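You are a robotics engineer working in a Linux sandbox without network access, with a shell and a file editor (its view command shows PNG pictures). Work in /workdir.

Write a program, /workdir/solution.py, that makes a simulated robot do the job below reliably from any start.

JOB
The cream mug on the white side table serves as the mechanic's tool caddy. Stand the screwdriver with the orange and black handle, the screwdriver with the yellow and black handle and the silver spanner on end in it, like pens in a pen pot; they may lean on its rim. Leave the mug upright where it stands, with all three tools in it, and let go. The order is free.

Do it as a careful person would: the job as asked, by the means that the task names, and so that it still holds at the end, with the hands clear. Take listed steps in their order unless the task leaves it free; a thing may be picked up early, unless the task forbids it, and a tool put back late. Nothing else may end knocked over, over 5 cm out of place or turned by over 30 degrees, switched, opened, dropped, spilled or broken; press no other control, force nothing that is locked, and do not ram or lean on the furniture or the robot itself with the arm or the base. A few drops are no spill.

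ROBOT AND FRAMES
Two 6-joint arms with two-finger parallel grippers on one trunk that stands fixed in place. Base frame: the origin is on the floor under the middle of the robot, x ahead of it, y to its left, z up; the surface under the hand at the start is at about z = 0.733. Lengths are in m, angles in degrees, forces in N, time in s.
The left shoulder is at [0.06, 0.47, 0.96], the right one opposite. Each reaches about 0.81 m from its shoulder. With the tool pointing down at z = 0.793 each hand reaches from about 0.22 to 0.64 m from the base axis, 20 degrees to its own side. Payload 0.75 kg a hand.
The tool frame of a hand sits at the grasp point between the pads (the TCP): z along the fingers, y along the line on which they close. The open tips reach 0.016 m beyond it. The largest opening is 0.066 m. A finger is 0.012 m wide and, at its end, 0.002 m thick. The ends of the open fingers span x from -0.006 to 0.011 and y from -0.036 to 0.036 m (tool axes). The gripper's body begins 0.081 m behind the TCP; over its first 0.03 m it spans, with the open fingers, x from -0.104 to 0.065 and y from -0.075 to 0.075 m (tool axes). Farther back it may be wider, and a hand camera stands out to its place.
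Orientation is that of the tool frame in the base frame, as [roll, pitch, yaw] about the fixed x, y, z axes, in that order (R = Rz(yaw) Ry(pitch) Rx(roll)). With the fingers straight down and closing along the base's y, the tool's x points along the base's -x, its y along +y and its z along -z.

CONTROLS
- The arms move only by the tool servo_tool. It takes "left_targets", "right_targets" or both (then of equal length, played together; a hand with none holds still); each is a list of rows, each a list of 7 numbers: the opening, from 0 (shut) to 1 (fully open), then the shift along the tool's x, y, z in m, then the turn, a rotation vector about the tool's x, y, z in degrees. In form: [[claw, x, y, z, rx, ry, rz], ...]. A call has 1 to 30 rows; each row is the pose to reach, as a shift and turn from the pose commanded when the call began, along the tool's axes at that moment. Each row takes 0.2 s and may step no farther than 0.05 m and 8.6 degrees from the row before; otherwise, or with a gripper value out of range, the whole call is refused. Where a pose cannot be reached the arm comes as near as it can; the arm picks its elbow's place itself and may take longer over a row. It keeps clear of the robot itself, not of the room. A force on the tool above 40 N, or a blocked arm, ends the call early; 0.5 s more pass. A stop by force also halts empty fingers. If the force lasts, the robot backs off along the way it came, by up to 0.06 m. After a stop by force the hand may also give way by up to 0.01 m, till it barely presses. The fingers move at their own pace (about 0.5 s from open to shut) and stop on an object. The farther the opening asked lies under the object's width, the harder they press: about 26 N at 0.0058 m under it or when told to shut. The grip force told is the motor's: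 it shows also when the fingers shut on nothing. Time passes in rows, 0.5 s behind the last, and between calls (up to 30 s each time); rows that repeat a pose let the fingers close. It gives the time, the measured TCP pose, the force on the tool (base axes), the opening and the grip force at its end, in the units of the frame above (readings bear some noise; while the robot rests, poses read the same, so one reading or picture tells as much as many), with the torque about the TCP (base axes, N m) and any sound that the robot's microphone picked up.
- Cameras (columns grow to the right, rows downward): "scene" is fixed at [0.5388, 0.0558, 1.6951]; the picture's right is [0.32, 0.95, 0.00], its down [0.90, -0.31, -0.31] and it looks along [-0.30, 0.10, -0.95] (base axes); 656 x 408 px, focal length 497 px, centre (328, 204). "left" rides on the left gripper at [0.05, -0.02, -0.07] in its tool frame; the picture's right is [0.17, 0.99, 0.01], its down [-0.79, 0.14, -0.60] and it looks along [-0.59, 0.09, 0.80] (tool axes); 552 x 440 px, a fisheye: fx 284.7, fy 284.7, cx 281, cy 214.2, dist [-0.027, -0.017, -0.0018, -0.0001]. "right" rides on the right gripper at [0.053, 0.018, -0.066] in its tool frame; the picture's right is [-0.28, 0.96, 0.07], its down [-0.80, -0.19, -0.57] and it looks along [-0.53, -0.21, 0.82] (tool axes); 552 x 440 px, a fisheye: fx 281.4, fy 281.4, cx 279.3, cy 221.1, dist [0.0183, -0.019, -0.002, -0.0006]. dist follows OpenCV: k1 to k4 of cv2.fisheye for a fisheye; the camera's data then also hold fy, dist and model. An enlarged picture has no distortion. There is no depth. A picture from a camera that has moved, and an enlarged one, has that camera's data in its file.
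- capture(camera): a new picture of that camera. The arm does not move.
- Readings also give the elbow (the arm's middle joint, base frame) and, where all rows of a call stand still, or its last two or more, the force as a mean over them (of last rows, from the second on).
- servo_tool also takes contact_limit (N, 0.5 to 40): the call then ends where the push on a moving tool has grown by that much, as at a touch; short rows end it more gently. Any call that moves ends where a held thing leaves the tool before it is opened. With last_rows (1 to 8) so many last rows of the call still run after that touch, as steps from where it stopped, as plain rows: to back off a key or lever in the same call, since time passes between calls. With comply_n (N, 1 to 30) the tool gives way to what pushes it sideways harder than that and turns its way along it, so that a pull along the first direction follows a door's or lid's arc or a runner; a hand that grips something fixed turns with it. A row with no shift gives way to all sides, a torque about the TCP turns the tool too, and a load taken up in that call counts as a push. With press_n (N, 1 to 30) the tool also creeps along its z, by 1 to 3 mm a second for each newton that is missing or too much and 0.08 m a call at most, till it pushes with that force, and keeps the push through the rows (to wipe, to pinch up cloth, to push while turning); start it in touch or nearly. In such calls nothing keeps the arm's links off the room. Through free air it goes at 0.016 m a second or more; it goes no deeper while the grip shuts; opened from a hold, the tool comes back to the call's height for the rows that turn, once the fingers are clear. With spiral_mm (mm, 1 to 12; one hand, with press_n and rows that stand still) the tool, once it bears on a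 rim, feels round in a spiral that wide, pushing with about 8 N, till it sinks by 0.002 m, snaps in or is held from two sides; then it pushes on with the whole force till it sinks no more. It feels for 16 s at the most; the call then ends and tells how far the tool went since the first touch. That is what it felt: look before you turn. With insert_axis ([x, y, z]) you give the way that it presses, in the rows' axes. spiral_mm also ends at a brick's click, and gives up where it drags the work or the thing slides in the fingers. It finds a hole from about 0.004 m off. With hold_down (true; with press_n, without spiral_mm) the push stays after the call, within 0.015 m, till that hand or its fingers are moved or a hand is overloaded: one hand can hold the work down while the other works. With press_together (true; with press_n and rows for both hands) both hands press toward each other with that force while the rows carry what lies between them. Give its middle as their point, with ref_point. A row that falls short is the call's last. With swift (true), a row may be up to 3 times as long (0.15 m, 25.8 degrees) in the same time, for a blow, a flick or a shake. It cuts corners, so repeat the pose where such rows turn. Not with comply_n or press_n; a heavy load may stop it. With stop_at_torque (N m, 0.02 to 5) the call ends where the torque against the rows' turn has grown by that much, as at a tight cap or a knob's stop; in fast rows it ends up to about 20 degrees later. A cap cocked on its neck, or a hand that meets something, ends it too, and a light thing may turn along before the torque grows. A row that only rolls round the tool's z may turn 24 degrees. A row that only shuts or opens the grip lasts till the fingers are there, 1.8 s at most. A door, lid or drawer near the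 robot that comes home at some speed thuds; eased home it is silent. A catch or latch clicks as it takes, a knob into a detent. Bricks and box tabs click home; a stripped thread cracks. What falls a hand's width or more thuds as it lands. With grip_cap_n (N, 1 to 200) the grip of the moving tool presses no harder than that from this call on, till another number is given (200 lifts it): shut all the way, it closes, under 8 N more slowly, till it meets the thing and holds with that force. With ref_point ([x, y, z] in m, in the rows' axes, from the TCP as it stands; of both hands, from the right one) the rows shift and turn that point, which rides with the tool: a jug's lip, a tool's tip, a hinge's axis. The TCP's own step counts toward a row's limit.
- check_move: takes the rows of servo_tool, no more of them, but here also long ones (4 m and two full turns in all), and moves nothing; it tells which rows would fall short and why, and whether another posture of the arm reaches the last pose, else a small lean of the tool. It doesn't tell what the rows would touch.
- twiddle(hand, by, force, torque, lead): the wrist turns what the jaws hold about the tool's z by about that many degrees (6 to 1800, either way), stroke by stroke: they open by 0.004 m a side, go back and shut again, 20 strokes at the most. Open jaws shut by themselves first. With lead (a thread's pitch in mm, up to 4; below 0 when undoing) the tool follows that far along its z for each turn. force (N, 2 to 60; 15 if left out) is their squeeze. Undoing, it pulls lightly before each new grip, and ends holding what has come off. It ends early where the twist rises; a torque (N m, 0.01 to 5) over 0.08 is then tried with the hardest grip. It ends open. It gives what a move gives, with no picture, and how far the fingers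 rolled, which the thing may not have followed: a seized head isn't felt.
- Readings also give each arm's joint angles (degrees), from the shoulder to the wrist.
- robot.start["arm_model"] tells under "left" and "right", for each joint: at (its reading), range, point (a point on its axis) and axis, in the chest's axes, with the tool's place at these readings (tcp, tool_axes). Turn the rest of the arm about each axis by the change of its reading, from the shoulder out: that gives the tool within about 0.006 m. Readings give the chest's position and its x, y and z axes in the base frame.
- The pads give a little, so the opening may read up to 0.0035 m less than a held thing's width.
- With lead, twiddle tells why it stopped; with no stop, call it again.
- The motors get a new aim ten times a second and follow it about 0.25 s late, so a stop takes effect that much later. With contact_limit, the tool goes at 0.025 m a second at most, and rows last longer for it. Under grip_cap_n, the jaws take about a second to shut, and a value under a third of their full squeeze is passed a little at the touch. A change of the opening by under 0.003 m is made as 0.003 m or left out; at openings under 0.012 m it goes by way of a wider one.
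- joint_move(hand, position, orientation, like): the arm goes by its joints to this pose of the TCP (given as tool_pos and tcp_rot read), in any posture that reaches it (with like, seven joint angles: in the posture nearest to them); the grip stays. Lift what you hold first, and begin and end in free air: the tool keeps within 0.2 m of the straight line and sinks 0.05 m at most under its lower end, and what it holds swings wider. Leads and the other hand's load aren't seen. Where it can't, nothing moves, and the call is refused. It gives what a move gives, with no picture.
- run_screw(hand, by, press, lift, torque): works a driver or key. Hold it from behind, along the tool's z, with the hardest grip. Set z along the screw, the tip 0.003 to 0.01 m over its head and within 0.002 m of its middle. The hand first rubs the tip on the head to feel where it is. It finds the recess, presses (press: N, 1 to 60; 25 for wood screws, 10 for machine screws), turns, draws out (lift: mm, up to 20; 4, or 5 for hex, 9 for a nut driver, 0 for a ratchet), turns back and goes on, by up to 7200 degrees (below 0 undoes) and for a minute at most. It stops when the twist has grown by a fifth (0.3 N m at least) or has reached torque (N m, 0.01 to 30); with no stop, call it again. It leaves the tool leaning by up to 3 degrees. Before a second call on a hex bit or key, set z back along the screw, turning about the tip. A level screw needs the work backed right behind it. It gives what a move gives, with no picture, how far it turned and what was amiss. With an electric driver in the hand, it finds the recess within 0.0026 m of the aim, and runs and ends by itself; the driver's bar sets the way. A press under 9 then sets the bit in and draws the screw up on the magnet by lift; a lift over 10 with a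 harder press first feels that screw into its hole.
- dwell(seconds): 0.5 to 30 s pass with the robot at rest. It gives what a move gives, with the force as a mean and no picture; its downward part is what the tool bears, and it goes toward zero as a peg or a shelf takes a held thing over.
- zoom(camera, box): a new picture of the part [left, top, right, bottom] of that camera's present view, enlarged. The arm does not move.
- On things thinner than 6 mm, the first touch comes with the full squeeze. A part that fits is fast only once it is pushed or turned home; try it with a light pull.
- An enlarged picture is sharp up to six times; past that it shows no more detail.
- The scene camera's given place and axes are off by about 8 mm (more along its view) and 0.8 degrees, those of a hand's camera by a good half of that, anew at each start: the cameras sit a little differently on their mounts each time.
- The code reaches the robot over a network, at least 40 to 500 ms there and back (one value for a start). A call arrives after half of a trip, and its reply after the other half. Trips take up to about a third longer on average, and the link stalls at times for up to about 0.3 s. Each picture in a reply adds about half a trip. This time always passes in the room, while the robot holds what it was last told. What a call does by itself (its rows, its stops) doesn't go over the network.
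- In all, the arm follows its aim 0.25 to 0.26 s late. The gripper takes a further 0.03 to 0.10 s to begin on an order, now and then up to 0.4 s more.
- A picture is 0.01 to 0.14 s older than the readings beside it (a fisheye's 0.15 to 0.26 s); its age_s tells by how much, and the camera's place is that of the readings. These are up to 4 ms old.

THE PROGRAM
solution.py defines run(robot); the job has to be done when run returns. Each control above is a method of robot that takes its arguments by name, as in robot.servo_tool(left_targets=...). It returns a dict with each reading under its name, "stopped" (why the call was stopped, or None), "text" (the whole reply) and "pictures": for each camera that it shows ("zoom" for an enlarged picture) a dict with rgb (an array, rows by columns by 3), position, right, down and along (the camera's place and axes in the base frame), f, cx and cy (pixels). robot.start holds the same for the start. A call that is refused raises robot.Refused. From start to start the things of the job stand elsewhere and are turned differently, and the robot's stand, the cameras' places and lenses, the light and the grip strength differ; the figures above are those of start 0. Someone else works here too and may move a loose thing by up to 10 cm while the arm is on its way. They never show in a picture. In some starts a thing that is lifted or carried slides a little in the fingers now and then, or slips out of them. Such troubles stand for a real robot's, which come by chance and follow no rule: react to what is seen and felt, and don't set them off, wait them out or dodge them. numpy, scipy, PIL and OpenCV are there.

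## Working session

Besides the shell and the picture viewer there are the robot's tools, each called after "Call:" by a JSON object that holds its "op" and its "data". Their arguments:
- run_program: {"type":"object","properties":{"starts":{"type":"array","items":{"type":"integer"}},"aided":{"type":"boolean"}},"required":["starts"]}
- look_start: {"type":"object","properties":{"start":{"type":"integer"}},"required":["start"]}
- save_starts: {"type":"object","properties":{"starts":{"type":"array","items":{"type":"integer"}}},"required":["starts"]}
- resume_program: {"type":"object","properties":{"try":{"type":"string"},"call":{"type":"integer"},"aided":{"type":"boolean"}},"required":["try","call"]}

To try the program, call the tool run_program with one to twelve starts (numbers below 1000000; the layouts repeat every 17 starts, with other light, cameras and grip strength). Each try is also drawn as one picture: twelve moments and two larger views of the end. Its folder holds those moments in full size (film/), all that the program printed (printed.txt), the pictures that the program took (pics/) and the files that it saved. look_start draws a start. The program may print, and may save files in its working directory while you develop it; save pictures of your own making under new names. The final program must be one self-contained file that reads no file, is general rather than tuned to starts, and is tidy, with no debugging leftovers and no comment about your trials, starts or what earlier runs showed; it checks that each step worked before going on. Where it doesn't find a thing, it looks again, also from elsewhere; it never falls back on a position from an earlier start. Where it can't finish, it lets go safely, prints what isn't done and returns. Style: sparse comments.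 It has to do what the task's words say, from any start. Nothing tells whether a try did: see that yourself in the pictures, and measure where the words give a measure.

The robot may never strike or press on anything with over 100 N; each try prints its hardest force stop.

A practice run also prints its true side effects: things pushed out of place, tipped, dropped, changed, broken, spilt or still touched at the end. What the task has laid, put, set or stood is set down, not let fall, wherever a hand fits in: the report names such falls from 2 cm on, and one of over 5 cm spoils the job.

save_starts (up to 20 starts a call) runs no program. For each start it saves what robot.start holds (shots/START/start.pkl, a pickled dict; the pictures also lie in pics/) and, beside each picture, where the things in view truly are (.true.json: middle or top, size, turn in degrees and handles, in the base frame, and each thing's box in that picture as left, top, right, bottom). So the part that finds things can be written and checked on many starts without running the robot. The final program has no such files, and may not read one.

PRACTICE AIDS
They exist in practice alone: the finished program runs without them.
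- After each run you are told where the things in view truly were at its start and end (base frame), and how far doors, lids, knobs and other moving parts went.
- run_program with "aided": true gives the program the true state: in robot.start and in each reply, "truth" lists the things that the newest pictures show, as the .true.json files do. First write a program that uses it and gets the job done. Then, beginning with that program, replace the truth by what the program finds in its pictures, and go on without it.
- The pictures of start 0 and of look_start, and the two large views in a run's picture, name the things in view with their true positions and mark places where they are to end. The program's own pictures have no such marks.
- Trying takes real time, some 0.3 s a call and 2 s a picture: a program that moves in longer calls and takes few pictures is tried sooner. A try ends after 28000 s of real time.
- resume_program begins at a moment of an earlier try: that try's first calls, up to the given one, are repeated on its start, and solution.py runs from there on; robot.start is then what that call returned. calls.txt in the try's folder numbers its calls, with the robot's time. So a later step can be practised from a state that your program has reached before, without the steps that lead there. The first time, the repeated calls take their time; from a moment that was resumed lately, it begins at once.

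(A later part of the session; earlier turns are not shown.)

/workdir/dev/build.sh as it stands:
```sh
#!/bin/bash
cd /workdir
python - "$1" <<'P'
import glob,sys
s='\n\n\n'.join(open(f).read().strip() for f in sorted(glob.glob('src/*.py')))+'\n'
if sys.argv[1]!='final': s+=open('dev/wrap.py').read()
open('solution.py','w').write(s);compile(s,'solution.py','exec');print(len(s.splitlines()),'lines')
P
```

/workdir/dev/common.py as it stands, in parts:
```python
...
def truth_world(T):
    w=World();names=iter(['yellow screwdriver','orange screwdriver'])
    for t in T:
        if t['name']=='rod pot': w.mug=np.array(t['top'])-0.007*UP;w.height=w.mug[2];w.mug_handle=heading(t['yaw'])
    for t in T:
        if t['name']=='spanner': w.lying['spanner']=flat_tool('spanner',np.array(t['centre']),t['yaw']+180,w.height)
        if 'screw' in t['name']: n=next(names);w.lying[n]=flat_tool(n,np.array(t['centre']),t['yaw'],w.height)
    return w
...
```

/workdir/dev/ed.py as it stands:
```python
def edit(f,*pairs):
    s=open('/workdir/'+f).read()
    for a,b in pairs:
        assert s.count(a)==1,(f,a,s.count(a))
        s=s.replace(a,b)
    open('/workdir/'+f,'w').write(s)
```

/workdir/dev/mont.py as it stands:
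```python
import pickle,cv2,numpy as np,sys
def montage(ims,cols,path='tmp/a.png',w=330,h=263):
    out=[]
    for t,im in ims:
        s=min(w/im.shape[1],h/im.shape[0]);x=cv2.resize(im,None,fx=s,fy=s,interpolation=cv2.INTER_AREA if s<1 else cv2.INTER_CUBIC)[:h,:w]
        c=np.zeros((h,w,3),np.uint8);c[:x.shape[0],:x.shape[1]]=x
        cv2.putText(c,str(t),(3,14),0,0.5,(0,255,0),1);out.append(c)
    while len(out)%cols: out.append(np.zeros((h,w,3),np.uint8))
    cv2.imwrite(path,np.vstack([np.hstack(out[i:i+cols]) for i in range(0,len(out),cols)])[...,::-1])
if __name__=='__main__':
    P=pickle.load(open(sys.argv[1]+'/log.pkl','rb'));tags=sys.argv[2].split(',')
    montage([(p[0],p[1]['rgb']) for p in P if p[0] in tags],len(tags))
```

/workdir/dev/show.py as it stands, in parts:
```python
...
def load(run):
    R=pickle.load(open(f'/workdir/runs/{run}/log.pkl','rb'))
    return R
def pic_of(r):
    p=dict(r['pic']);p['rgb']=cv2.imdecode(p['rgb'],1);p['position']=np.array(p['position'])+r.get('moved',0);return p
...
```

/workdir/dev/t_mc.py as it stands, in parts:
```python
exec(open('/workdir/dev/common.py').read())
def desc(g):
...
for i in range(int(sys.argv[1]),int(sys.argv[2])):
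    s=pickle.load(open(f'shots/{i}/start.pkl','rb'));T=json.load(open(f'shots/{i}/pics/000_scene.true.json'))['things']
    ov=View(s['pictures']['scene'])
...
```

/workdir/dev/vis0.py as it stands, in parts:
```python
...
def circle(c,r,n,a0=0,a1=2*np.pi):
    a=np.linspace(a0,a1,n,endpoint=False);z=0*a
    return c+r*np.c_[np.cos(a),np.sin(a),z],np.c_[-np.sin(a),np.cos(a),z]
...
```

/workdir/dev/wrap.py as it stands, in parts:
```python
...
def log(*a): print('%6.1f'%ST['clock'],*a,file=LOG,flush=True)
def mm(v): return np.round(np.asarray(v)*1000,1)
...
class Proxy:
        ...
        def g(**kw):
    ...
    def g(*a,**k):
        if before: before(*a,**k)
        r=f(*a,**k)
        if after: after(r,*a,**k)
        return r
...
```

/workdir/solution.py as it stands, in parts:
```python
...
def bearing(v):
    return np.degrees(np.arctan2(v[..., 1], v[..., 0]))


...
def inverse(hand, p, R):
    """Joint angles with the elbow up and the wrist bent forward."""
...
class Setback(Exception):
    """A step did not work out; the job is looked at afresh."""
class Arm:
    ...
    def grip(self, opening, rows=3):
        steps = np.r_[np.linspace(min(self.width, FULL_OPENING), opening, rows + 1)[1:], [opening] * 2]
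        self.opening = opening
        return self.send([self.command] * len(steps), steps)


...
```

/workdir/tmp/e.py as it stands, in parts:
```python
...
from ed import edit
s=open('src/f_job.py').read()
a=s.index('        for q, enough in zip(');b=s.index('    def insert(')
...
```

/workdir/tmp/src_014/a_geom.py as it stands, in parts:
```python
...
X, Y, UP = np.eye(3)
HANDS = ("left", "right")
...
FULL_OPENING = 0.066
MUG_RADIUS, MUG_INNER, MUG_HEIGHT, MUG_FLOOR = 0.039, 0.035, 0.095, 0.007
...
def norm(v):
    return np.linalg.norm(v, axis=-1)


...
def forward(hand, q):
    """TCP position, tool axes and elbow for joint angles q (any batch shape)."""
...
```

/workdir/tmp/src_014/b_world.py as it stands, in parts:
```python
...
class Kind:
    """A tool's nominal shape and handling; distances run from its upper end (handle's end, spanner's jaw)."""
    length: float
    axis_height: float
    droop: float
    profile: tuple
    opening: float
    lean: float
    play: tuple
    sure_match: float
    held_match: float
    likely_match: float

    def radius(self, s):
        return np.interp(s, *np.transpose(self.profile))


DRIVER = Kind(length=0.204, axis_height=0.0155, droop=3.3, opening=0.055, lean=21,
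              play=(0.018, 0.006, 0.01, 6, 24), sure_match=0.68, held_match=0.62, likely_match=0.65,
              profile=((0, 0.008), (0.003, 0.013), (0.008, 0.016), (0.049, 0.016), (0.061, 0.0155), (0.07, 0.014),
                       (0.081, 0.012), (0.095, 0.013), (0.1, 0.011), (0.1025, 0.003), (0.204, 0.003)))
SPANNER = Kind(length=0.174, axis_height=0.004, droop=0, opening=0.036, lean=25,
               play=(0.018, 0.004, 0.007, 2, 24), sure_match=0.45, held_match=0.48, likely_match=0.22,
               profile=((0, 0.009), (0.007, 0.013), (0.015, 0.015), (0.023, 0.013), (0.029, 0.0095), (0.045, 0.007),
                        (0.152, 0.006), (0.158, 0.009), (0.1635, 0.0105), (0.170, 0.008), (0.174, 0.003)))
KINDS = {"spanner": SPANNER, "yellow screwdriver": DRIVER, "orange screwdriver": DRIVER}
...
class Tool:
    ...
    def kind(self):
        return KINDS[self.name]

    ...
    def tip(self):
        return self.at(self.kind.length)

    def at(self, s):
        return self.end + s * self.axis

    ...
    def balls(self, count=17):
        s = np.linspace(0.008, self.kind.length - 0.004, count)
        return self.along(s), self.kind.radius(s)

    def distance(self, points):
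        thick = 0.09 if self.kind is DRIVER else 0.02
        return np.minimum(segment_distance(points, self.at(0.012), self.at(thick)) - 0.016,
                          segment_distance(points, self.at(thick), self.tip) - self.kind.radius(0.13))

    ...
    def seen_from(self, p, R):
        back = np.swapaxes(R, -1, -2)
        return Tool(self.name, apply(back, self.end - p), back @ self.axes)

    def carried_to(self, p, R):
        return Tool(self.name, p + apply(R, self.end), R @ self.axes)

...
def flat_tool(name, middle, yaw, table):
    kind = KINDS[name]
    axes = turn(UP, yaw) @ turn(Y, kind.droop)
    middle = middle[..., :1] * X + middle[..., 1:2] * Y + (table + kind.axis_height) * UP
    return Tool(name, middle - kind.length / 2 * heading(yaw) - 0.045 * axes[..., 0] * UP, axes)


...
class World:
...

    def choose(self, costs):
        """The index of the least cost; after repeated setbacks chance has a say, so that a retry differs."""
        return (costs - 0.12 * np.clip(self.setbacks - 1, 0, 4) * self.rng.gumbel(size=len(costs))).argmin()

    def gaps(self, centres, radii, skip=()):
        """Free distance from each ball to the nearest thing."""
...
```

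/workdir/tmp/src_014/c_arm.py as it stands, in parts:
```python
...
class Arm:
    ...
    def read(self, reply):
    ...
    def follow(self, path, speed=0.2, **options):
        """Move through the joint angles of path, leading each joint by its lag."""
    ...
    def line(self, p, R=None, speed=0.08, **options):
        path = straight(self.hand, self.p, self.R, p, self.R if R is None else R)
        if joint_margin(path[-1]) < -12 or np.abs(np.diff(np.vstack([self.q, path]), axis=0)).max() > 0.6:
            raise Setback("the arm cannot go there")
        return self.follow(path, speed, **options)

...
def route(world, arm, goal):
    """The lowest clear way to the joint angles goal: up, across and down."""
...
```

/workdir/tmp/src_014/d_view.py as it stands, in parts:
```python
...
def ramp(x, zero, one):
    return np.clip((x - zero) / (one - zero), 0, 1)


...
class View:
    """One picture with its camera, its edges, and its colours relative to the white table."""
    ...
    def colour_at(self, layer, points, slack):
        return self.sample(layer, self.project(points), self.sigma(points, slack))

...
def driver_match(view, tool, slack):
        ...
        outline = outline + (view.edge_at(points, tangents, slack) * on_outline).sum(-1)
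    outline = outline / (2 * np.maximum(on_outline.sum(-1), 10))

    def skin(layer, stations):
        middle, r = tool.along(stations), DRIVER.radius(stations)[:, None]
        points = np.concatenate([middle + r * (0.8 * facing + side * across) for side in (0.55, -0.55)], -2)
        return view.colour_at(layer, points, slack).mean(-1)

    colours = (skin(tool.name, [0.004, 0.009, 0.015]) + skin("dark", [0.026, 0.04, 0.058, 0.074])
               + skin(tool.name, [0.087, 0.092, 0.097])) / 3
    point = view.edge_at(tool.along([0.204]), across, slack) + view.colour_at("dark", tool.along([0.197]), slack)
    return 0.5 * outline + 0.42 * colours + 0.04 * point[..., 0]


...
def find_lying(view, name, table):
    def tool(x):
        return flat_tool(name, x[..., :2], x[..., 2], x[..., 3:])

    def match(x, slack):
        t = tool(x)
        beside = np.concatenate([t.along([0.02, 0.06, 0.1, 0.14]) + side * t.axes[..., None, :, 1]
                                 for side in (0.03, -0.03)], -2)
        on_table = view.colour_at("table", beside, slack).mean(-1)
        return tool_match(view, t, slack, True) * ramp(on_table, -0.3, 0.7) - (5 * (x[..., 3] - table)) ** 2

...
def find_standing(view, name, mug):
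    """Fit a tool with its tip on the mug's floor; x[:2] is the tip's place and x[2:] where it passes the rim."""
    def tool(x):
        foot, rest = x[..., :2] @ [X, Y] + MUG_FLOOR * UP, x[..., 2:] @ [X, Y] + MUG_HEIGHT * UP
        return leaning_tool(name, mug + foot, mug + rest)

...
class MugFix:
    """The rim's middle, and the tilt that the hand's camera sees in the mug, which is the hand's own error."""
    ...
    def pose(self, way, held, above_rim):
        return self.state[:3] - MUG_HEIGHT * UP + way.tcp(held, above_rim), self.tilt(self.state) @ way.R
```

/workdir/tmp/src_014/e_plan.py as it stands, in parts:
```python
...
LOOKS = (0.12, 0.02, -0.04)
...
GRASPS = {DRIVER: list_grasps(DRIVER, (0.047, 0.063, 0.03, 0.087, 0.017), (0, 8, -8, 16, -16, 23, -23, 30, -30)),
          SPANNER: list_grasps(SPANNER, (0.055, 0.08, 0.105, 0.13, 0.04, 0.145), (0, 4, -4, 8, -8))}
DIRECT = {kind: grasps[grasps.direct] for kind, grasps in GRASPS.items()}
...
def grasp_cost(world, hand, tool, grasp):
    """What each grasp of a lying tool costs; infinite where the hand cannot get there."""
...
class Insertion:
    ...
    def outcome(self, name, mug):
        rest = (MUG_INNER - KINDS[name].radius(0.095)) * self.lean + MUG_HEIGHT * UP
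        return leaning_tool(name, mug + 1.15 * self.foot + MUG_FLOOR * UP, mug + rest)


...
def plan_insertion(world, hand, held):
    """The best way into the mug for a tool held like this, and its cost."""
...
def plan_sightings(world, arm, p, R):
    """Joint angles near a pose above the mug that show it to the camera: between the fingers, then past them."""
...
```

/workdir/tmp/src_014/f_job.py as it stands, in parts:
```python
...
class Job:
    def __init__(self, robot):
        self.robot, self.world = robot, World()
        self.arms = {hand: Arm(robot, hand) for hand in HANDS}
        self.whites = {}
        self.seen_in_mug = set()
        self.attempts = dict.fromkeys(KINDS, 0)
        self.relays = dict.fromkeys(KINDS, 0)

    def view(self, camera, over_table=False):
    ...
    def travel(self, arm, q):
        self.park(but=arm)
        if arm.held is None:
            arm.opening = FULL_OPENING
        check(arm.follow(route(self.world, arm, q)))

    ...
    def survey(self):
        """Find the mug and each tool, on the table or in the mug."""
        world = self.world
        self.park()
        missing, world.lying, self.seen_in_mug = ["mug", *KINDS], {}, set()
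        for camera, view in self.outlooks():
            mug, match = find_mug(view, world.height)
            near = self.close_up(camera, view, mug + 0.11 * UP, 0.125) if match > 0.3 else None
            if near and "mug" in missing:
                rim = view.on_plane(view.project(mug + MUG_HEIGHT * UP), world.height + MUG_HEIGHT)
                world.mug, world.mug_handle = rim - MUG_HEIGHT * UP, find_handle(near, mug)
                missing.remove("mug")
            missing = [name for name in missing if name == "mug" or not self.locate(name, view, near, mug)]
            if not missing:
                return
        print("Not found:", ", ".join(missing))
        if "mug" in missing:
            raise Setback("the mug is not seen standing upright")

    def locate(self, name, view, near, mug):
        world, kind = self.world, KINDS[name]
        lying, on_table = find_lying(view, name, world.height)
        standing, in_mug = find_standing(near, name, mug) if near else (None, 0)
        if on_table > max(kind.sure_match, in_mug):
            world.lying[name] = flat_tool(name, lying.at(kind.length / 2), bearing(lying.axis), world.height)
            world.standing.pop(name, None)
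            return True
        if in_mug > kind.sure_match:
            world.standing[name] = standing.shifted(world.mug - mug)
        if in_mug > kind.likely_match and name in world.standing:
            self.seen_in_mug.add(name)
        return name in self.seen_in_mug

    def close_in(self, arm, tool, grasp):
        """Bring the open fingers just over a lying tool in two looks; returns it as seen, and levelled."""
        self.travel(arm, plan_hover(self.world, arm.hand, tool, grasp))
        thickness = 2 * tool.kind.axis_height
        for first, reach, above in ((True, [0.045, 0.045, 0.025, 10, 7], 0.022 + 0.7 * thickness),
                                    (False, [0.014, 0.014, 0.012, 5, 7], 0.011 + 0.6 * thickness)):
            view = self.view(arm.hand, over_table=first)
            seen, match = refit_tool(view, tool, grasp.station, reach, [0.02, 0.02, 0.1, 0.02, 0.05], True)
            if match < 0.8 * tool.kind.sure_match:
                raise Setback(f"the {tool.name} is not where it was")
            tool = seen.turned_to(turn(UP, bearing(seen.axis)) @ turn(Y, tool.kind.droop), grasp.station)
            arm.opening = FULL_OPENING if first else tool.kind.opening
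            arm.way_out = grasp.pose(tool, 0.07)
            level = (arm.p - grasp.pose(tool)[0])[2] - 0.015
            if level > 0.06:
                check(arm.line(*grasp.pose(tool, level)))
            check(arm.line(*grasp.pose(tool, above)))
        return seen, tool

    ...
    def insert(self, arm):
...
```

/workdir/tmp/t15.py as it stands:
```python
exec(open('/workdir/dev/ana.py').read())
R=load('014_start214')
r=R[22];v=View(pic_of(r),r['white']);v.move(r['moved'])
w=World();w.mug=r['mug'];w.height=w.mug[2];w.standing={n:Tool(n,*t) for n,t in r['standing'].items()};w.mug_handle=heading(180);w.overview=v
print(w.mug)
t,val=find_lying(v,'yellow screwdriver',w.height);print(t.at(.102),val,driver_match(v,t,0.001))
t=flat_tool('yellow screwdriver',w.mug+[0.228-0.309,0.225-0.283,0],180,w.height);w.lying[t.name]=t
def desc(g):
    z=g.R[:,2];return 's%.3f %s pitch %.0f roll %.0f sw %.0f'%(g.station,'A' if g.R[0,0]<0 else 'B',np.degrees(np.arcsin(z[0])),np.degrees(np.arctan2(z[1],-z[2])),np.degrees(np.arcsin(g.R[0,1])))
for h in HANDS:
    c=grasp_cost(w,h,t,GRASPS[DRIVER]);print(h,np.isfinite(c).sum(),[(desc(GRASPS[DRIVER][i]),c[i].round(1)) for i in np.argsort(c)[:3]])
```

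View /workdir/tmp/a.png

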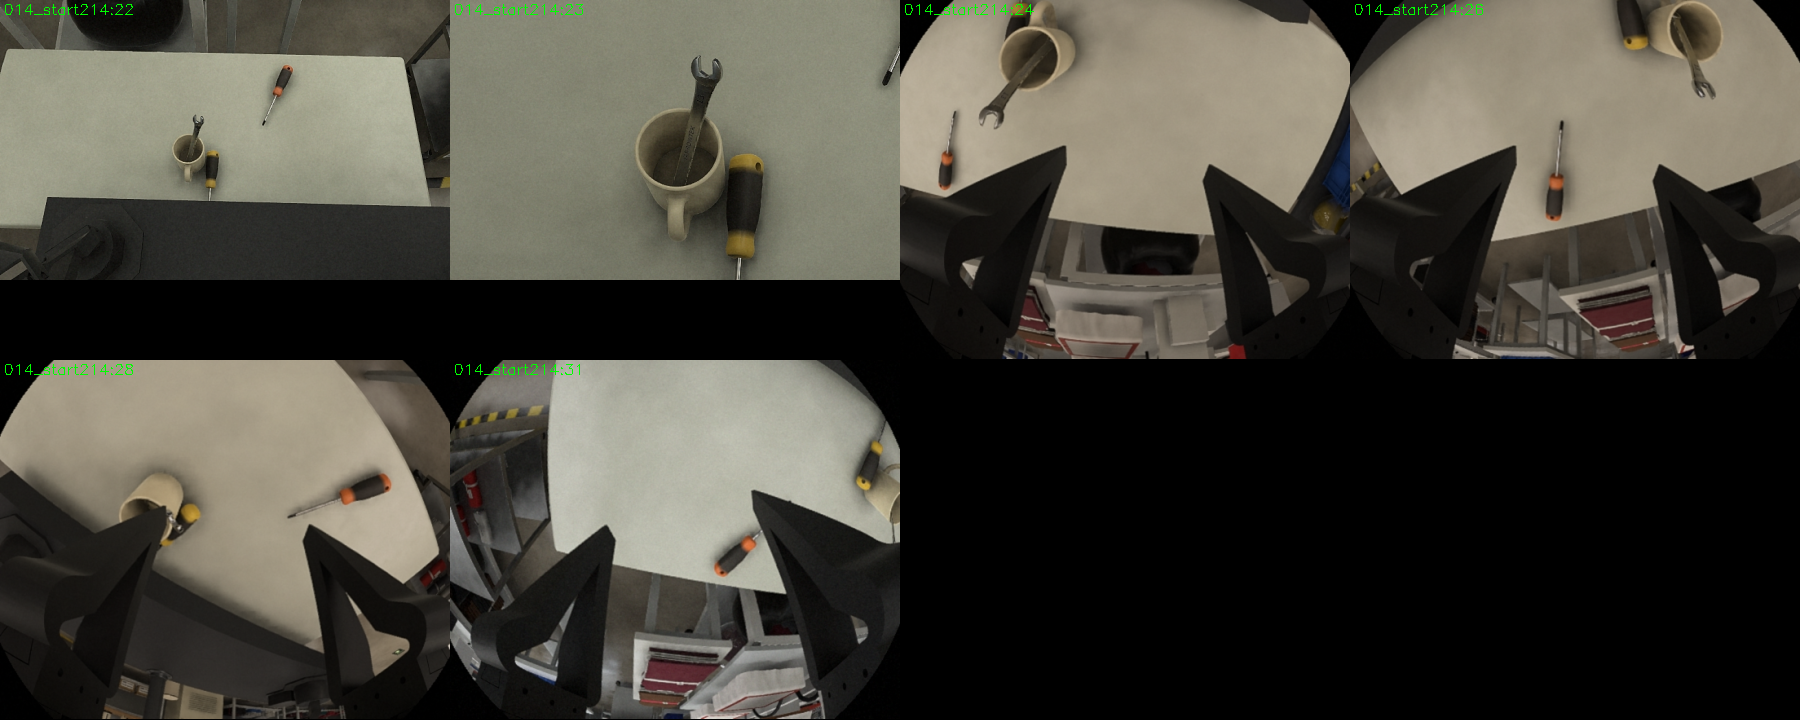

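```bash
cd /workdir && cat > dev/t_mc2.py <<'P'
exec(open('/workdir/dev/common.py').read())
from collections import Counter
def desc(g):
    z=g.R[:,2];return 's%.3f %s pitch %.0f roll %.0f sw %.0f'%(g.station,'A' if g.R[0,0]<0 else 'B',np.degrees(np.arcsin(z[0])),np.degrees(np.arctan2(z[1],-z[2])),np.degrees(np.arcsin(g.R[0,1])))
rng=np.random.default_rng(1);N=int(sys.argv[1]);C=Counter();S=Counter();im=np.full((1000,1700,3),255,np.uint8);nb=0
for i in range(17):
    T=json.load(open(f'shots/{i}/pics/000_scene.true.json'))['things']
    w=truth_world(T)
    for n in KINDS:
        t0=w.lying[n];k=0
        while k<N:
            t=flat_tool(n,w.mug+rng.uniform(-.16,.16,3),rng.uniform(0,360),w.height)
            if w.gaps(*t.balls(),skip=(n,'table','robot')).min()<0.0 or t.distance(w.mug+0.01*UP)>MUG_RADIUS+0.04 or t.at(.06)[0]<0.2: continue
            k+=1;w.lying[n]=t
            c=np.array([grasp_cost(w,h,t,GRASPS[t.kind]) for h in HANDS]).min(0);ok=np.isfinite(c).any()
            C[n[0],bool(ok)]+=1
            if ok: S[n[0]=='s',float(GRASPS[t.kind].station[c.argmin()])]+=1
            elif nb<40:
                o=np.array([nb%8*210+105,nb//8*200+100]);nb+=1;px=lambda p:tuple((o+(p-w.mug)[:2]*[1,-1]*450).astype(int).tolist())
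                cv2.circle(im,px(w.mug),int(.039*450),(0,0,0));cv2.line(im,px(w.mug+.04*w.mug_handle),px(w.mug+.072*w.mug_handle),(0,0,0),4)
                for u,col in [(t,(0,0,255))]+[(s,(255,0,0)) for s in w.standing.values()]:
                    for b,r in zip(*u.balls(30)): cv2.circle(im,px(b),int(r*450),col,-1)
                if w.mug[0]<.38: cv2.line(im,px(np.array([.168,w.mug[1]-.15,0])),px(np.array([.168,w.mug[1]+.15,0])),(0,150,0),2)
                cv2.putText(im,str(i),tuple((o+[-90,-70]).tolist()),0,.6,(0,0,0))
        w.lying[n]=t0;held=t0.seen_from(*DIRECT[t0.kind][0].pose(t0))
        way=min((plan_insertion(w,h,held) for h in HANDS),key=lambda r:r[1])[0]
        del w.lying[n];w.standing[n]=way.outcome(n,w.mug)
print(sorted(C.items()));print(sorted(S.items()));cv2.imwrite('tmp/a.png',im)
P
time python dev/t_mc2.py 8
```

```text
[(('o', False), 5), (('o', True), 131), (('s', False), 15), (('s', True), 121), (('y', False), 12), (('y', True), 124)]
[((False, 0.017), 39), ((False, 0.03), 16), ((False, 0.047), 111), ((False, 0.063), 26), ((False, 0.087), 63), ((True, 0.04), 15), ((True, 0.055), 50), ((True, 0.08), 11), ((True, 0.105), 18), ((True, 0.13), 9), ((True, 0.145), 18)]
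real	1m20.562s
user	1m18.108s
sys	0m2.599s
```

View /workdir/tmp/a.png

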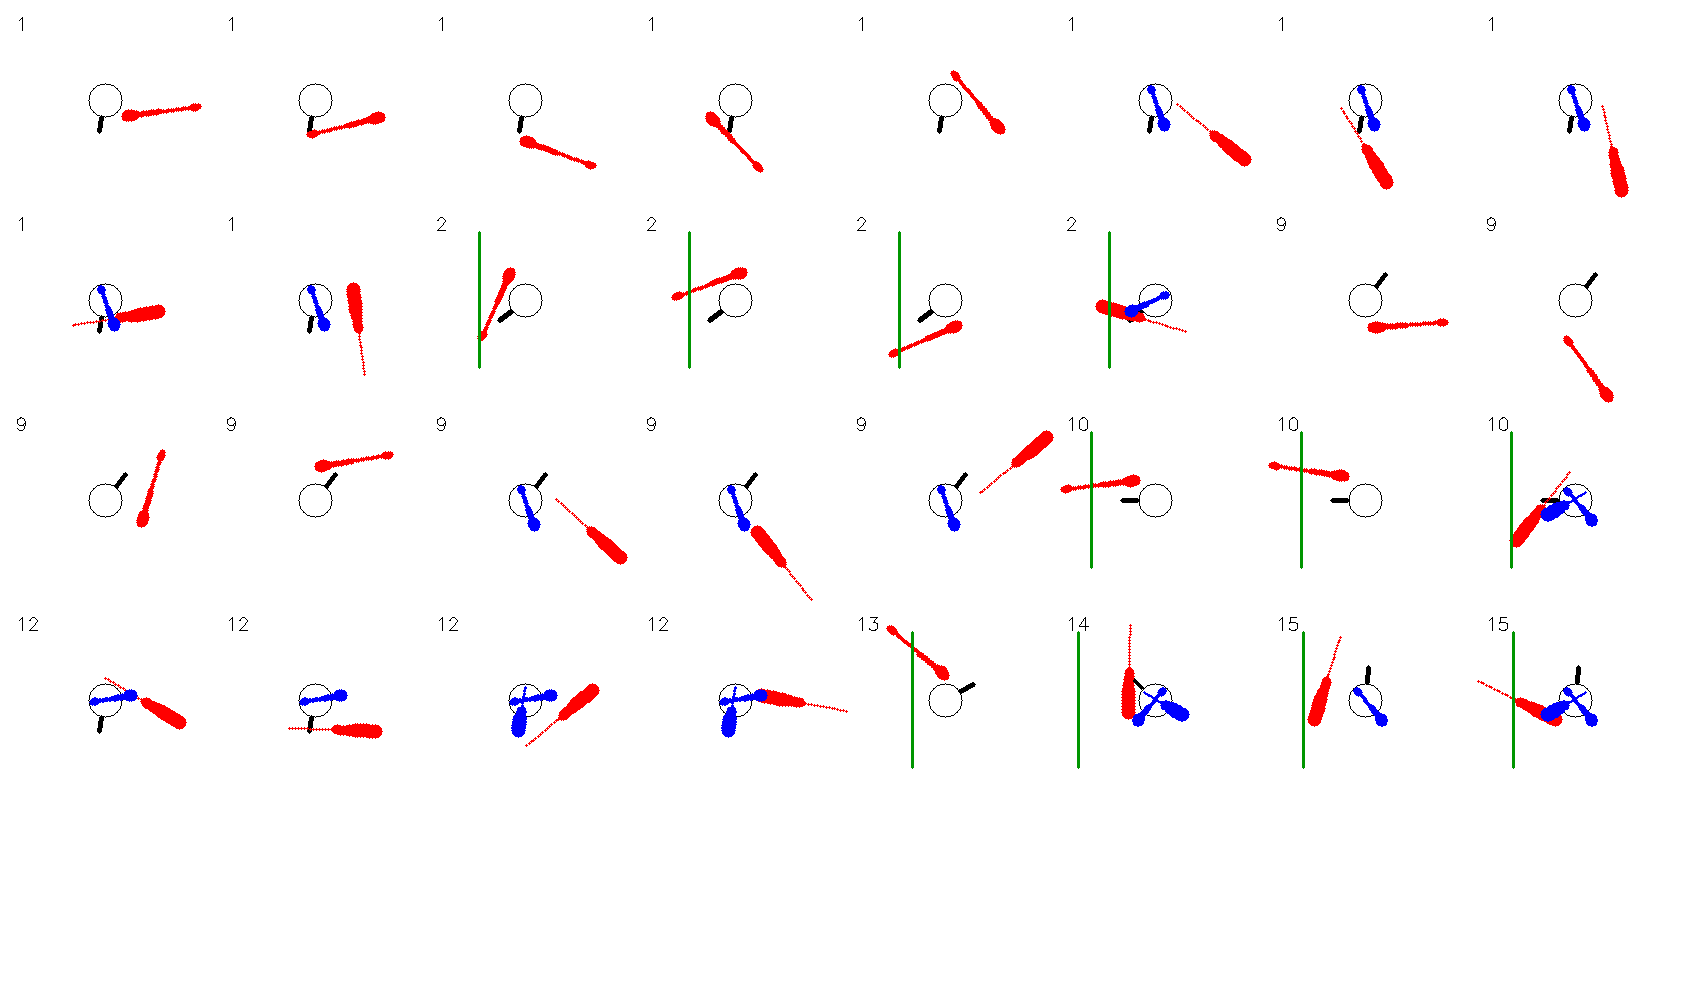

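```bash
cd /workdir && python - <<'P'
import sys;sys.path.insert(0,'dev')
from ed import edit
edit('src/d_view.py',
('''    colours = (skin(tool.name, [0.004, 0.009, 0.015]) + skin("dark", [0.026, 0.04, 0.058, 0.074])
               + skin(tool.name, [0.087, 0.092, 0.097])) / 3
''','''    cap, collar = skin(tool.name, [0.004, 0.009, 0.015]), skin(tool.name, [0.087, 0.092, 0.097])
    colours = (cap + skin("dark", [0.026, 0.04, 0.058, 0.074]) + collar) / 3
'''),
('''    return 0.5 * outline + 0.42 * colours + 0.04 * point[..., 0]
''','''    return (0.5 * outline + 0.42 * colours + 0.04 * point[..., 0]) * ramp(cap + collar, -0.6, 0.6)
'''),
('''        on_table = view.colour_at("table", beside, slack).mean(-1)
''','''        on_table = np.maximum(view.colour_at("table", beside, slack), view.colour_at("cream", beside, slack)).mean(-1)
'''))
P
cat > tmp/t16.py <<'P'
exec(open('/workdir/dev/ana.py').read())
runs=sorted(sum([glob.glob('/workdir/runs/'+a) for a in sys.argv[2:]],[]))[int(sys.argv[1])::2]
for d in runs:
    R=load(d.split('/')[-1]);sv=[r for r in R if r['tag']=='survey']
    for k,r in enumerate(sv):
        if r['cam']=='scene' and k not in (len(sv)-1,len(sv)-2) and sv[k+1]['cam']=='scene': continue
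        v=View(pic_of(r),r['white']);z=R[r['i']+1] if r['i']+1<len(R) and R[r['i']+1]['kind']=='zoom' else None
        near=z and View(pic_of(z),z['white']);mug=[f[1] for f in r['fits'] if f[0]=='mug'][0]
        old={f[1]:f for f in r['fits'] if f[0]=='tool'}
        for n in old:
            t,val=find_lying(v,n,r['mug'][2]);tr=[x for x in r['truth'] if x['name'][-5:]==n[-5:]]
            e=min([norm((x['centre']-t.at(t.kind.length/2))[:2]) for x in tr if x['centre'][2]<r['mug'][2]+0.045],default=9)
            print(d[14:],r['i'],r['cam'],n[:3],'old %.2f new %.2f err %4.0f'%(old[n][4],val,1000*e),'standing %.2f'%(find_standing(near,n,mug)[1] if near else 0),'IN' if n in r['standing'] else '--',flush=True)
P
export OMP_NUM_THREADS=1 OPENBLAS_NUM_THREADS=1; (timeout 560 python tmp/t16.py 0 '014_*' > tmp/s0.txt &  timeout 560 python tmp/t16.py 1 '014_*' > tmp/s1.txt; wait); cat tmp/s0.txt tmp/s1.txt | sort -k13,13 -k4,4 -k8,8n
```

```text
014_start212 30 scene ora old 0.76 new 0.76 err    2 standing 0.30 --
014_start217 22 scene ora old 0.77 new 0.77 err    3 standing 0.28 --
014_start223 26 scene ora old 0.78 new 0.78 err    3 standing 0.28 --
014_start226 18 scene ora old 0.78 new 0.78 err    3 standing 0.30 --
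014_start215 30 scene ora old 0.80 new 0.80 err    3 standing 0.29 --
014_start213 30 scene ora old 0.81 new 0.81 err    4 standing 0.29 --
014_start214 22 scene ora old 0.81 new 0.81 err   14 standing 0.28 --
014_start231 30 scene ora old 0.81 new 0.81 err    2 standing 0.27 --
014_start214 36 scene ora old 0.82 new 0.82 err    2 standing 0.25 --
014_start219 22 scene ora old 0.82 new 0.82 err    7 standing 0.29 --
014_start216 26 scene ora old 0.85 new 0.85 err    2 standing 0.30 --
014_start214 78 right yel old 0.40 new 0.39 err  784 standing 0.00 --
014_start214 40 left yel old 0.57 new 0.40 err  102 standing 0.27 --
014_start214 47 right yel old 0.49 new 0.40 err  769 standing 0.00 --
014_start214 57 left yel old 0.37 new 0.40 err  102 standing 0.34 --
014_start214 59 left yel old 0.38 new 0.40 err  102 standing 0.23 --
014_start214 69 left yel old 0.37 new 0.40 err  104 standing 0.34 --
014_start214 71 left yel old 0.39 new 0.40 err  103 standing 0.22 --
014_start214 26 left yel old 0.56 new 0.41 err  105 standing 0.24 --
014_start214 33 right yel old 0.59 new 0.41 err  796 standing 0.00 --
014_start214 66 right yel old 0.40 new 0.41 err  791 standing 0.00 --
014_start214 24 left yel old 0.53 new 0.42 err  102 standing 0.30 --
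014_start214 38 left yel old 0.58 new 0.42 err  103 standing 0.30 --
014_start214 63 right yel old 0.32 new 0.42 err  617 standing 0.00 --
014_start214 30 right yel old 0.46 new 0.44 err  463 standing 0.00 --
014_start214 44 right yel old 0.34 new 0.44 err  494 standing 0.00 --
014_start214 75 right yel old 0.34 new 0.44 err  636 standing 0.00 --
014_start214 55 scene yel old 0.45 new 0.49 err   99 standing 0.26 --
014_start214 67 scene yel old 0.46 new 0.50 err  100 standing 0.27 --
014_start214 61 left yel old 0.43 new 0.55 err   17 standing 0.27 --
014_start214 28 left yel old 0.55 new 0.57 err   16 standing 0.30 --
014_start214 73 left yel old 0.43 new 0.57 err   14 standing 0.30 --
014_start214 42 left yel old 0.57 new 0.59 err   11 standing 0.29 --
014_start214 76 right yel old 0.49 new 0.63 err   45 standing 0.12 --
014_start214 64 right yel old 0.51 new 0.65 err   44 standing 0.13 --
014_start214 22 scene yel old 0.58 new 0.67 err   16 standing 0.30 --
014_start214 31 right yel old 0.53 new 0.67 err   44 standing 0.12 --
014_start214 45 right yel old 0.52 new 0.67 err   47 standing 0.11 --
014_start214 36 scene yel old 0.57 new 0.68 err    8 standing 0.28 --
014_start221 31 scene ora old 0.39 new 0.35 err 9000 standing 0.63 IN
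014_start217 31 scene ora old 0.33 new 0.39 err 9000 standing 0.76 IN
014_start231 39 scene ora old 0.33 new 0.41 err 9000 standing 0.81 IN
014_start214 67 scene ora old 0.34 new 0.42 err   99 standing 0.77 IN
014_start214 55 scene ora old 0.35 new 0.44 err   98 standing 0.78 IN
014_start221 33 left ora old 0.40 new 0.44 err 9000 standing 0.72 IN
014_start226 27 scene ora old 0.42 new 0.45 err 9000 standing 0.75 IN
014_start218 31 scene ora old 0.33 new 0.46 err 9000 standing 0.56 IN
014_start212 39 scene ora old 0.46 new 0.47 err 9000 standing 0.84 IN
014_start216 35 scene ora old 0.37 new 0.48 err 9000 standing 0.83 IN
014_start223 35 scene ora old 0.39 new 0.48 err 9000 standing 0.81 IN
014_start218 33 left ora old 0.48 new 0.53 err 9000 standing 0.69 IN
014_start213 39 scene ora old 0.49 new 0.54 err 9000 standing 0.74 IN
014_start215 39 scene ora old 0.51 new 0.58 err 9000 standing 0.82 IN
014_start219 31 scene ora old 0.54 new 0.62 err 9000 standing 0.88 IN
014_start214 67 scene spa old 0.24 new 0.23 err 9000 standing 0.48 IN
014_start214 22 scene spa old 0.25 new 0.24 err 9000 standing 0.61 IN
014_start214 55 scene spa old 0.24 new 0.26 err 9000 standing 0.46 IN
014_start215 39 scene spa old 0.23 new 0.27 err 9000 standing 0.44 IN
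014_start214 36 scene spa old 0.34 new 0.28 err 9000 standing 0.60 IN
014_start215 30 scene spa old 0.23 new 0.29 err 9000 standing 0.41 IN
014_start221 31 scene spa old 0.29 new 0.29 err 9000 standing 0.58 IN
014_start226 18 scene spa old 0.29 new 0.29 err 9000 standing 0.66 IN
014_start226 27 scene spa old 0.29 new 0.29 err 9000 standing 0.46 IN
014_start213 30 scene spa old 0.30 new 0.31 err 9000 standing 0.52 IN
014_start213 39 scene spa old 0.30 new 0.31 err 9000 standing 0.52 IN
014_start216 35 scene spa old 0.31 new 0.31 err 9000 standing 0.54 IN
014_start216 26 scene spa old 0.32 new 0.32 err 9000 standing 0.54 IN
014_start212 30 scene spa old 0.32 new 0.33 err 9000 standing 0.61 IN
014_start212 39 scene spa old 0.33 new 0.33 err 9000 standing 0.56 IN
014_start218 31 scene spa old 0.30 new 0.33 err 9000 standing 0.37 IN
014_start223 26 scene spa old 0.35 new 0.35 err 9000 standing 0.50 IN
014_start223 35 scene spa old 0.35 new 0.35 err 9000 standing 0.50 IN
014_start231 39 scene spa old 0.35 new 0.35 err 9000 standing 0.43 IN
014_start219 22 scene spa old 0.36 new 0.36 err 9000 standing 0.52 IN
014_start219 31 scene spa old 0.36 new 0.36 err 9000 standing 0.51 IN
014_start231 30 scene spa old 0.36 new 0.36 err 9000 standing 0.57 IN
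014_start217 31 scene spa old 0.38 new 0.38 err 9000 standing 0.32 IN
014_start217 22 scene spa old 0.39 new 0.39 err 9000 standing 0.42 IN
014_start216 35 scene yel old 0.36 new 0.38 err 9000 standing 0.76 IN
014_start216 26 scene yel old 0.58 new 0.39 err  289 standing 0.81 IN
014_start223 35 scene yel old 0.39 new 0.42 err 9000 standing 0.74 IN
014_start226 18 scene yel old 0.54 new 0.42 err  285 standing 0.85 IN
014_start226 27 scene yel old 0.39 new 0.42 err 9000 standing 0.86 IN
014_start219 31 scene yel old 0.37 new 0.43 err 9000 standing 0.80 IN
014_start223 26 scene yel old 0.54 new 0.43 err  254 standing 0.83 IN
014_start215 30 scene yel old 0.56 new 0.44 err  254 standing 0.80 IN
014_start213 30 scene yel old 0.54 new 0.45 err  379 standing 0.81 IN
014_start215 39 scene yel old 0.39 new 0.45 err 9000 standing 0.77 IN
014_start219 22 scene yel old 0.56 new 0.45 err  353 standing 0.84 IN
014_start213 39 scene yel old 0.46 new 0.46 err 9000 standing 0.78 IN
014_start217 31 scene yel old 0.35 new 0.46 err 9000 standing 0.76 IN
014_start217 22 scene yel old 0.52 new 0.47 err  229 standing 0.81 IN
014_start212 30 scene yel old 0.51 new 0.50 err  289 standing 0.87 IN
014_start212 39 scene yel old 0.50 new 0.53 err 9000 standing 0.86 IN
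014_start218 31 scene yel old 0.31 new 0.59 err 9000 standing 0.74 IN
014_start221 31 scene yel old 0.64 new 0.64 err 9000 standing 0.73 IN
014_start231 30 scene yel old 0.57 new 0.67 err  200 standing 0.82 IN
014_start231 39 scene yel old 0.56 new 0.68 err 9000 standing 0.80 IN
```

```bash
cd /workdir; diff tmp/src_014 src; grep -h -B1 "SETBACK the .* is not where it was pick" runs/00[6-8]_*/log.txt runs/01*/log.txt | grep " fit " | awk '{print $3,$4}' | sort | tr '\n' ';'; echo; grep -h -A1 "pick capture" runs/00[6-8]_*/log.txt runs/01*/log.txt | grep " fit " | awk '{print ($3=="spanne"?"s":"d"),$4}' | sort | uniq -c | awk '{printf "%s%s:%s ",$2,$3,$1}'
```

```text
diff tmp/src_014/d_view.py src/d_view.py
203,204c203,204
<     colours = (skin(tool.name, [0.004, 0.009, 0.015]) + skin("dark", [0.026, 0.04, 0.058, 0.074])
<                + skin(tool.name, [0.087, 0.092, 0.097])) / 3
---
>     cap, collar = skin(tool.name, [0.004, 0.009, 0.015]), skin(tool.name, [0.087, 0.092, 0.097])
>     colours = (cap + skin("dark", [0.026, 0.04, 0.058, 0.074]) + collar) / 3
206c206
<     return 0.5 * outline + 0.42 * colours + 0.04 * point[..., 0]
---
>     return (0.5 * outline + 0.42 * colours + 0.04 * point[..., 0]) * ramp(cap + collar, -0.6, 0.6)
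300c300
<         on_table = view.colour_at("table", beside, slack).mean(-1)
---
>         on_table = np.maximum(view.colour_at("table", beside, slack), view.colour_at("cream", beside, slack)).mean(-1)
orange -0.00;orange 0.02;orange 0.22;orange 0.23;spanne -0.00;spanne -0.00;spanne -0.00;spanne -0.00;spanne -0.00;spanne -0.00;spanne -0.00;spanne -0.00;spanne -0.00;spanne -0.00;spanne -0.00;spanne -0.00;spanne -0.00;spanne 0.00;spanne 0.01;spanne 0.01;spanne 0.08;spanne 0.09;spanne 0.18;spanne 0.21;spanne 0.30;spanne 0.32;spanne 0.38;spanne 0.38;spanne 0.40;spanne 0.41;spanne 0.41;spanne 0.41;yellow -0.00;yellow 0.04;yellow 0.07;yellow 0.12;
d-0.00:2 d0.02:1 d0.04:1 d0.07:1 d0.12:1 d0.19:1 d0.22:1 d0.23:1 d0.46:1 d0.48:2 d0.52:2 d0.54:1 d0.62:1 d0.66:1 d0.67:1 d0.69:3 d0.70:4 d0.71:3 d0.72:8 d0.73:4 d0.74:6 d0.75:4 d0.76:12 d0.77:15 d0.78:17 d0.79:21 d0.80:20 d0.81:27 d0.82:30 d0.83:45 d0.84:71 d0.85:63 d0.86:64 d0.87:42 d0.88:29 d0.89:23 d0.90:10 d0.91:7 d0.92:2 d1.26:1 s-0.00:13 s0.00:1 s0.01:2 s0.08:1 s0.09:1 s0.18:1 s0.21:1 s0.30:1 s0.32:1 s0.34:1 s0.37:1 s0.38:2 s0.39:1 s0.40:1 s0.41:3 s0.42:2 s0.43:3 s0.44:3 s0.45:3 s0.46:3 s0.47:1 s0.48:3 s0.49:4 s0.50:4 s0.51:6 s0.52:6 s0.53:5 s0.54:6 s0.55:5 s0.56:6 s0.57:11 s0.58:15 s0.59:25 s0.60:24 s0.61:22 s0.62:28 s0.63:51 s0.64:38 s0.65:40 s0.66:40 s0.67:23 s0.68:20 s0.69:19 s0.70:18 s0.71:14 s0.72:12 s0.73:10 s0.74:5 s0.75:4 s0.76:2 s0.77:2 s0.78:1 s0.80:1 
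```

```bash
cd /workdir && python - <<'P'
import sys;sys.path.insert(0,'dev')
from ed import edit
edit('src/d_view.py',
('''np.maximum(view.colour_at("table", beside, slack), view.colour_at("cream", beside, slack)).mean(-1)''','''view.colour_at("table", beside, slack).mean(-1)'''))
edit('src/b_world.py',
('''    held_match: float
    likely_match: float
''','''    lying_match: float
    held_match: float
    standing_match: float
'''),
('''opening=0.055, lean=21,
              play=(0.018, 0.006, 0.01, 6, 24), sure_match=0.68, held_match=0.62, likely_match=0.65,
''','''opening=0.055, lean=21, play=(0.018, 0.006, 0.01, 6, 24),
              sure_match=0.68, lying_match=0.47, held_match=0.62, standing_match=0.52,
'''),
('''opening=0.036, lean=25,
               play=(0.018, 0.004, 0.007, 2, 24), sure_match=0.45, held_match=0.48, likely_match=0.22,
''','''opening=0.036, lean=25, play=(0.018, 0.004, 0.007, 2, 24),
               sure_match=0.45, lying_match=0.35, held_match=0.48, standing_match=0.22,
'''))
edit('src/f_job.py',
('''        missing, world.lying, self.seen_in_mug = ["mug", *KINDS], {}, set()
''','''        missing, world.lying, self.seen_in_mug = ["mug", *KINDS], {}, set()
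        self.glimpses = {name: [] for name in KINDS}
'''),
('''        self.whites = {}
''','''        self.whites, self.glimpses = {}, {}
'''),
('''        print("Not found:", ", ".join(missing))
        if "mug" in missing:
            raise Setback("the mug is not seen standing upright")
''','''        if "mug" in missing:
            raise Setback("the mug is not seen standing upright")
        for name in filter(self.glimpses.get, missing):
            matches, places = zip(*self.glimpses[name])
            world.lay(places[world.choose(-5 * np.array(matches))])
'''),
('''        if on_table > max(kind.sure_match, in_mug):
            world.lying[name] = flat_tool(name, lying.at(kind.length / 2), bearing(lying.axis), world.height)
            world.standing.pop(name, None)
            return True
''','''        lying = flat_tool(name, lying.at(kind.length / 2), bearing(lying.axis), world.height)
        if on_table > max(kind.sure_match, in_mug):
            world.lay(lying)
            return True
        if on_table > max(kind.lying_match, in_mug):
            self.glimpses[name].append((on_table, lying))
'''),
('kind.likely_match','kind.standing_match'),
('0.8 * tool.kind.sure_match','tool.kind.lying_match'))
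edit('src/b_world.py',
('''    def choose(self, costs):''','''    def lay(self, tool):
        self.lying[tool.name] = tool
        self.standing.pop(tool.name, None)

    def choose(self, costs):'''))
open('dev/drop.py','w').write('''

# ======== recovery test: let each tool go once, part of the way to the mug
DROPPED=set();sight0=Job.sight_mug
def sight_test(job,arm,way):
    n=arm.held.name
    if n in DROPPED: return sight0(job,arm,way)
    DROPPED.add(n);rng=np.random.default_rng(int(abs(arm.p.sum())*1e6));w=job.world
    held=arm.held.carried_to(arm.p,arm.R)
    for _ in range(4000):
        t=flat_tool(n,w.mug+rng.uniform(-.14,.14,3),rng.uniform(0,360),w.height)
        if not 0.006<w.gaps(*t.balls(),skip=(n,'table','robot')).min() or t.distance(w.mug+0.01*UP)>MUG_RADIUS+0.025 or min(t.end[0],t.tip[0])<0.19: continue
        if np.isfinite(grasp_cost(w,arm.hand,t[None],arm.grasp))[0]: break
    else: return sight0(job,arm,way)
    job.travel(arm,inverse(arm.hand,*arm.grasp.pose(t,0.08)));arm.line(*arm.grasp.pose(t,0.04));arm.grip(t.kind.opening);arm.held=None
    arm.way_out=arm.grasp.pose(t,0.08)
    raise Setback('TEST: let go beside the mug')
Job.sight_mug=sight_test
''')
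P
dev/build.sh dev; cat dev/drop.py >> solution.py; python -c "
import ast;ast.parse(open('solution.py').read())"; cat dev/t_surv.py; python tmp/t15.py
```

```text
1399 lines
exec(open('/workdir/dev/ana.py').read())
out={}
for d in sorted(sum([glob.glob('/workdir/runs/'+a+'_*') for a in sys.argv[1].split(',')],[]))[int(sys.argv[2])::2]:
    run=d.split('/')[-1];R=load(run);n=0
    L=open(d+'/log.txt').read().split('  pic ')[1:]
    for r,z in zip(R,R[1:]):
        if z['kind']!='zoom' or r['i']>60: continue
        v=View(pic_of(r),r['white']);zv=View(pic_of(z),z['white']);mug=r['fits'][0][1]
        for name in list(KINDS)[1:]:
            old=[float(l.split()[3]) for l in L[z['i']].splitlines() if name[:6] in l and l.split()[1] in('lying','standing')]
            if not old: continue
            a=find_lying(v,name,mug[2])[1];b=find_standing(zv,name,mug)[1]
            print(run,r['i'],r['cam'],name[:3],old[0],'%.2f'%a,old[1],'%.2f'%b)
[0.3096 0.2804 0.7266]
[0.2265 0.2123 0.6996] 0.5830315184729965 0.6904934990931362
left 8 [('s0.087 B pitch 4 roll -23 sw 20', np.float64(9.4)), ('s0.087 B pitch 4 roll -30 sw 20', np.float64(9.4)), ('s0.087 B pitch 11 roll -30 sw 20', np.float64(9.5))]
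right 0 [('s0.047 A pitch 11 roll 0 sw 0', np.float64(inf)), ('s0.047 B pitch 11 roll 0 sw -0', np.float64(inf)), ('s0.047 A pitch 11 roll 0 sw -20', np.float64(inf))]
```

```bash
cd /workdir && cat > dev/drop.py <<'P'


# ======== recovery test: let each tool go once, part of the way to the mug
DROPPED=set();sight0=Job.sight_mug
def sight_test(job,arm,way):
    n=arm.held.name
    if n in DROPPED: return sight0(job,arm,way)
    DROPPED.add(n);rng=np.random.default_rng(int(abs(arm.p.sum())*1e6));w=job.world
    path=route(w,arm,plan_sightings(w,arm,*MugFix(w.mug).pose(way,arm.held,LOOKS[0]))[0])
    t=arm.held.carried_to(*forward(arm.hand,path)[:2]);d=norm((t.at(0.08)-w.mug)[:,:2])
    k=max(int(np.argmax(d<rng.uniform(0.08,0.14))),3)
    arm.follow(path[:k]);log('DROP at',mm(t.at(0.08)[k]-w.mug),k,len(path));arm.grip(FULL_OPENING,rows=1);arm.held=None
    raise Setback('TEST: let go on the way')
Job.sight_mug=sight_test
P
dev/build.sh dev; grep -n "14[0-9]\.\|15[0-9]\." runs/014_start214/calls.txt | head -12; head -3 runs/014_start214/calls.txt
```

```text
1399 lines
70:70 141.2 s servo_tool
71:71 141.6 s capture
72:72 146.3 s servo_tool
73:73 150.0 s servo_tool
74:74 150.3 s capture
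75:75 150.9 s zoom
76:76 154.7 s servo_tool
77:77 155.1 s capture
78:78 155.8 s zoom
79:79 158.9 s servo_tool
80:80 159.3 s capture
81:81 159.9 s zoom
1 1.9 s servo_tool
2 6.9 s servo_tool
3 7.3 s capture
```

Call:
{"op": "resume_program", "data": {"try": "014_start214", "call": 73, "aided": true}}

```text
start 214: the program ran to its end; ended at 785 s after 293 calls; force stops 0; side effects: none; picture: runs/015_start214/film.png
truly, at the start (base frame, m): cross screwdriver middle [0.297, 0.096, 0.742], turned -55.0 degrees; rod pot top [0.309, 0.283, 0.734], turned 180.0 degrees; cross screwdriver middle [0.509, 0.047, 0.742], turned 157.0 degrees; spanner middle [0.325, 0.439, 0.731], turned -12.0 degrees; mug middle [0.291, 0.284, 0.774], turned 180.0 degrees
truly, at the end (base frame, m): cross screwdriver middle [0.292, 0.311, 0.825], turned -65.0 degrees; rod pot top [0.305, 0.298, 0.734], turned 173.0 degrees; cross screwdriver middle [0.309, 0.316, 0.824], turned -117.0 degrees; spanner middle [0.325, 0.29, 0.806], turned -30.0 degrees
Setback: the fingers did not get round the yellow screwdriver
Setback: the fingers did not get round the yellow screwdriver
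Setback: the fingers did not get round the yellow screwdriver
Setback: the fingers did not get round the yellow screwdriver
Setback: the fingers did not get round the yellow screwdriver
Setback: stopped in row 16 (left hand): the held thing left the tool; the commanded pose is now the measured one
All three tools stand in the mug.
```

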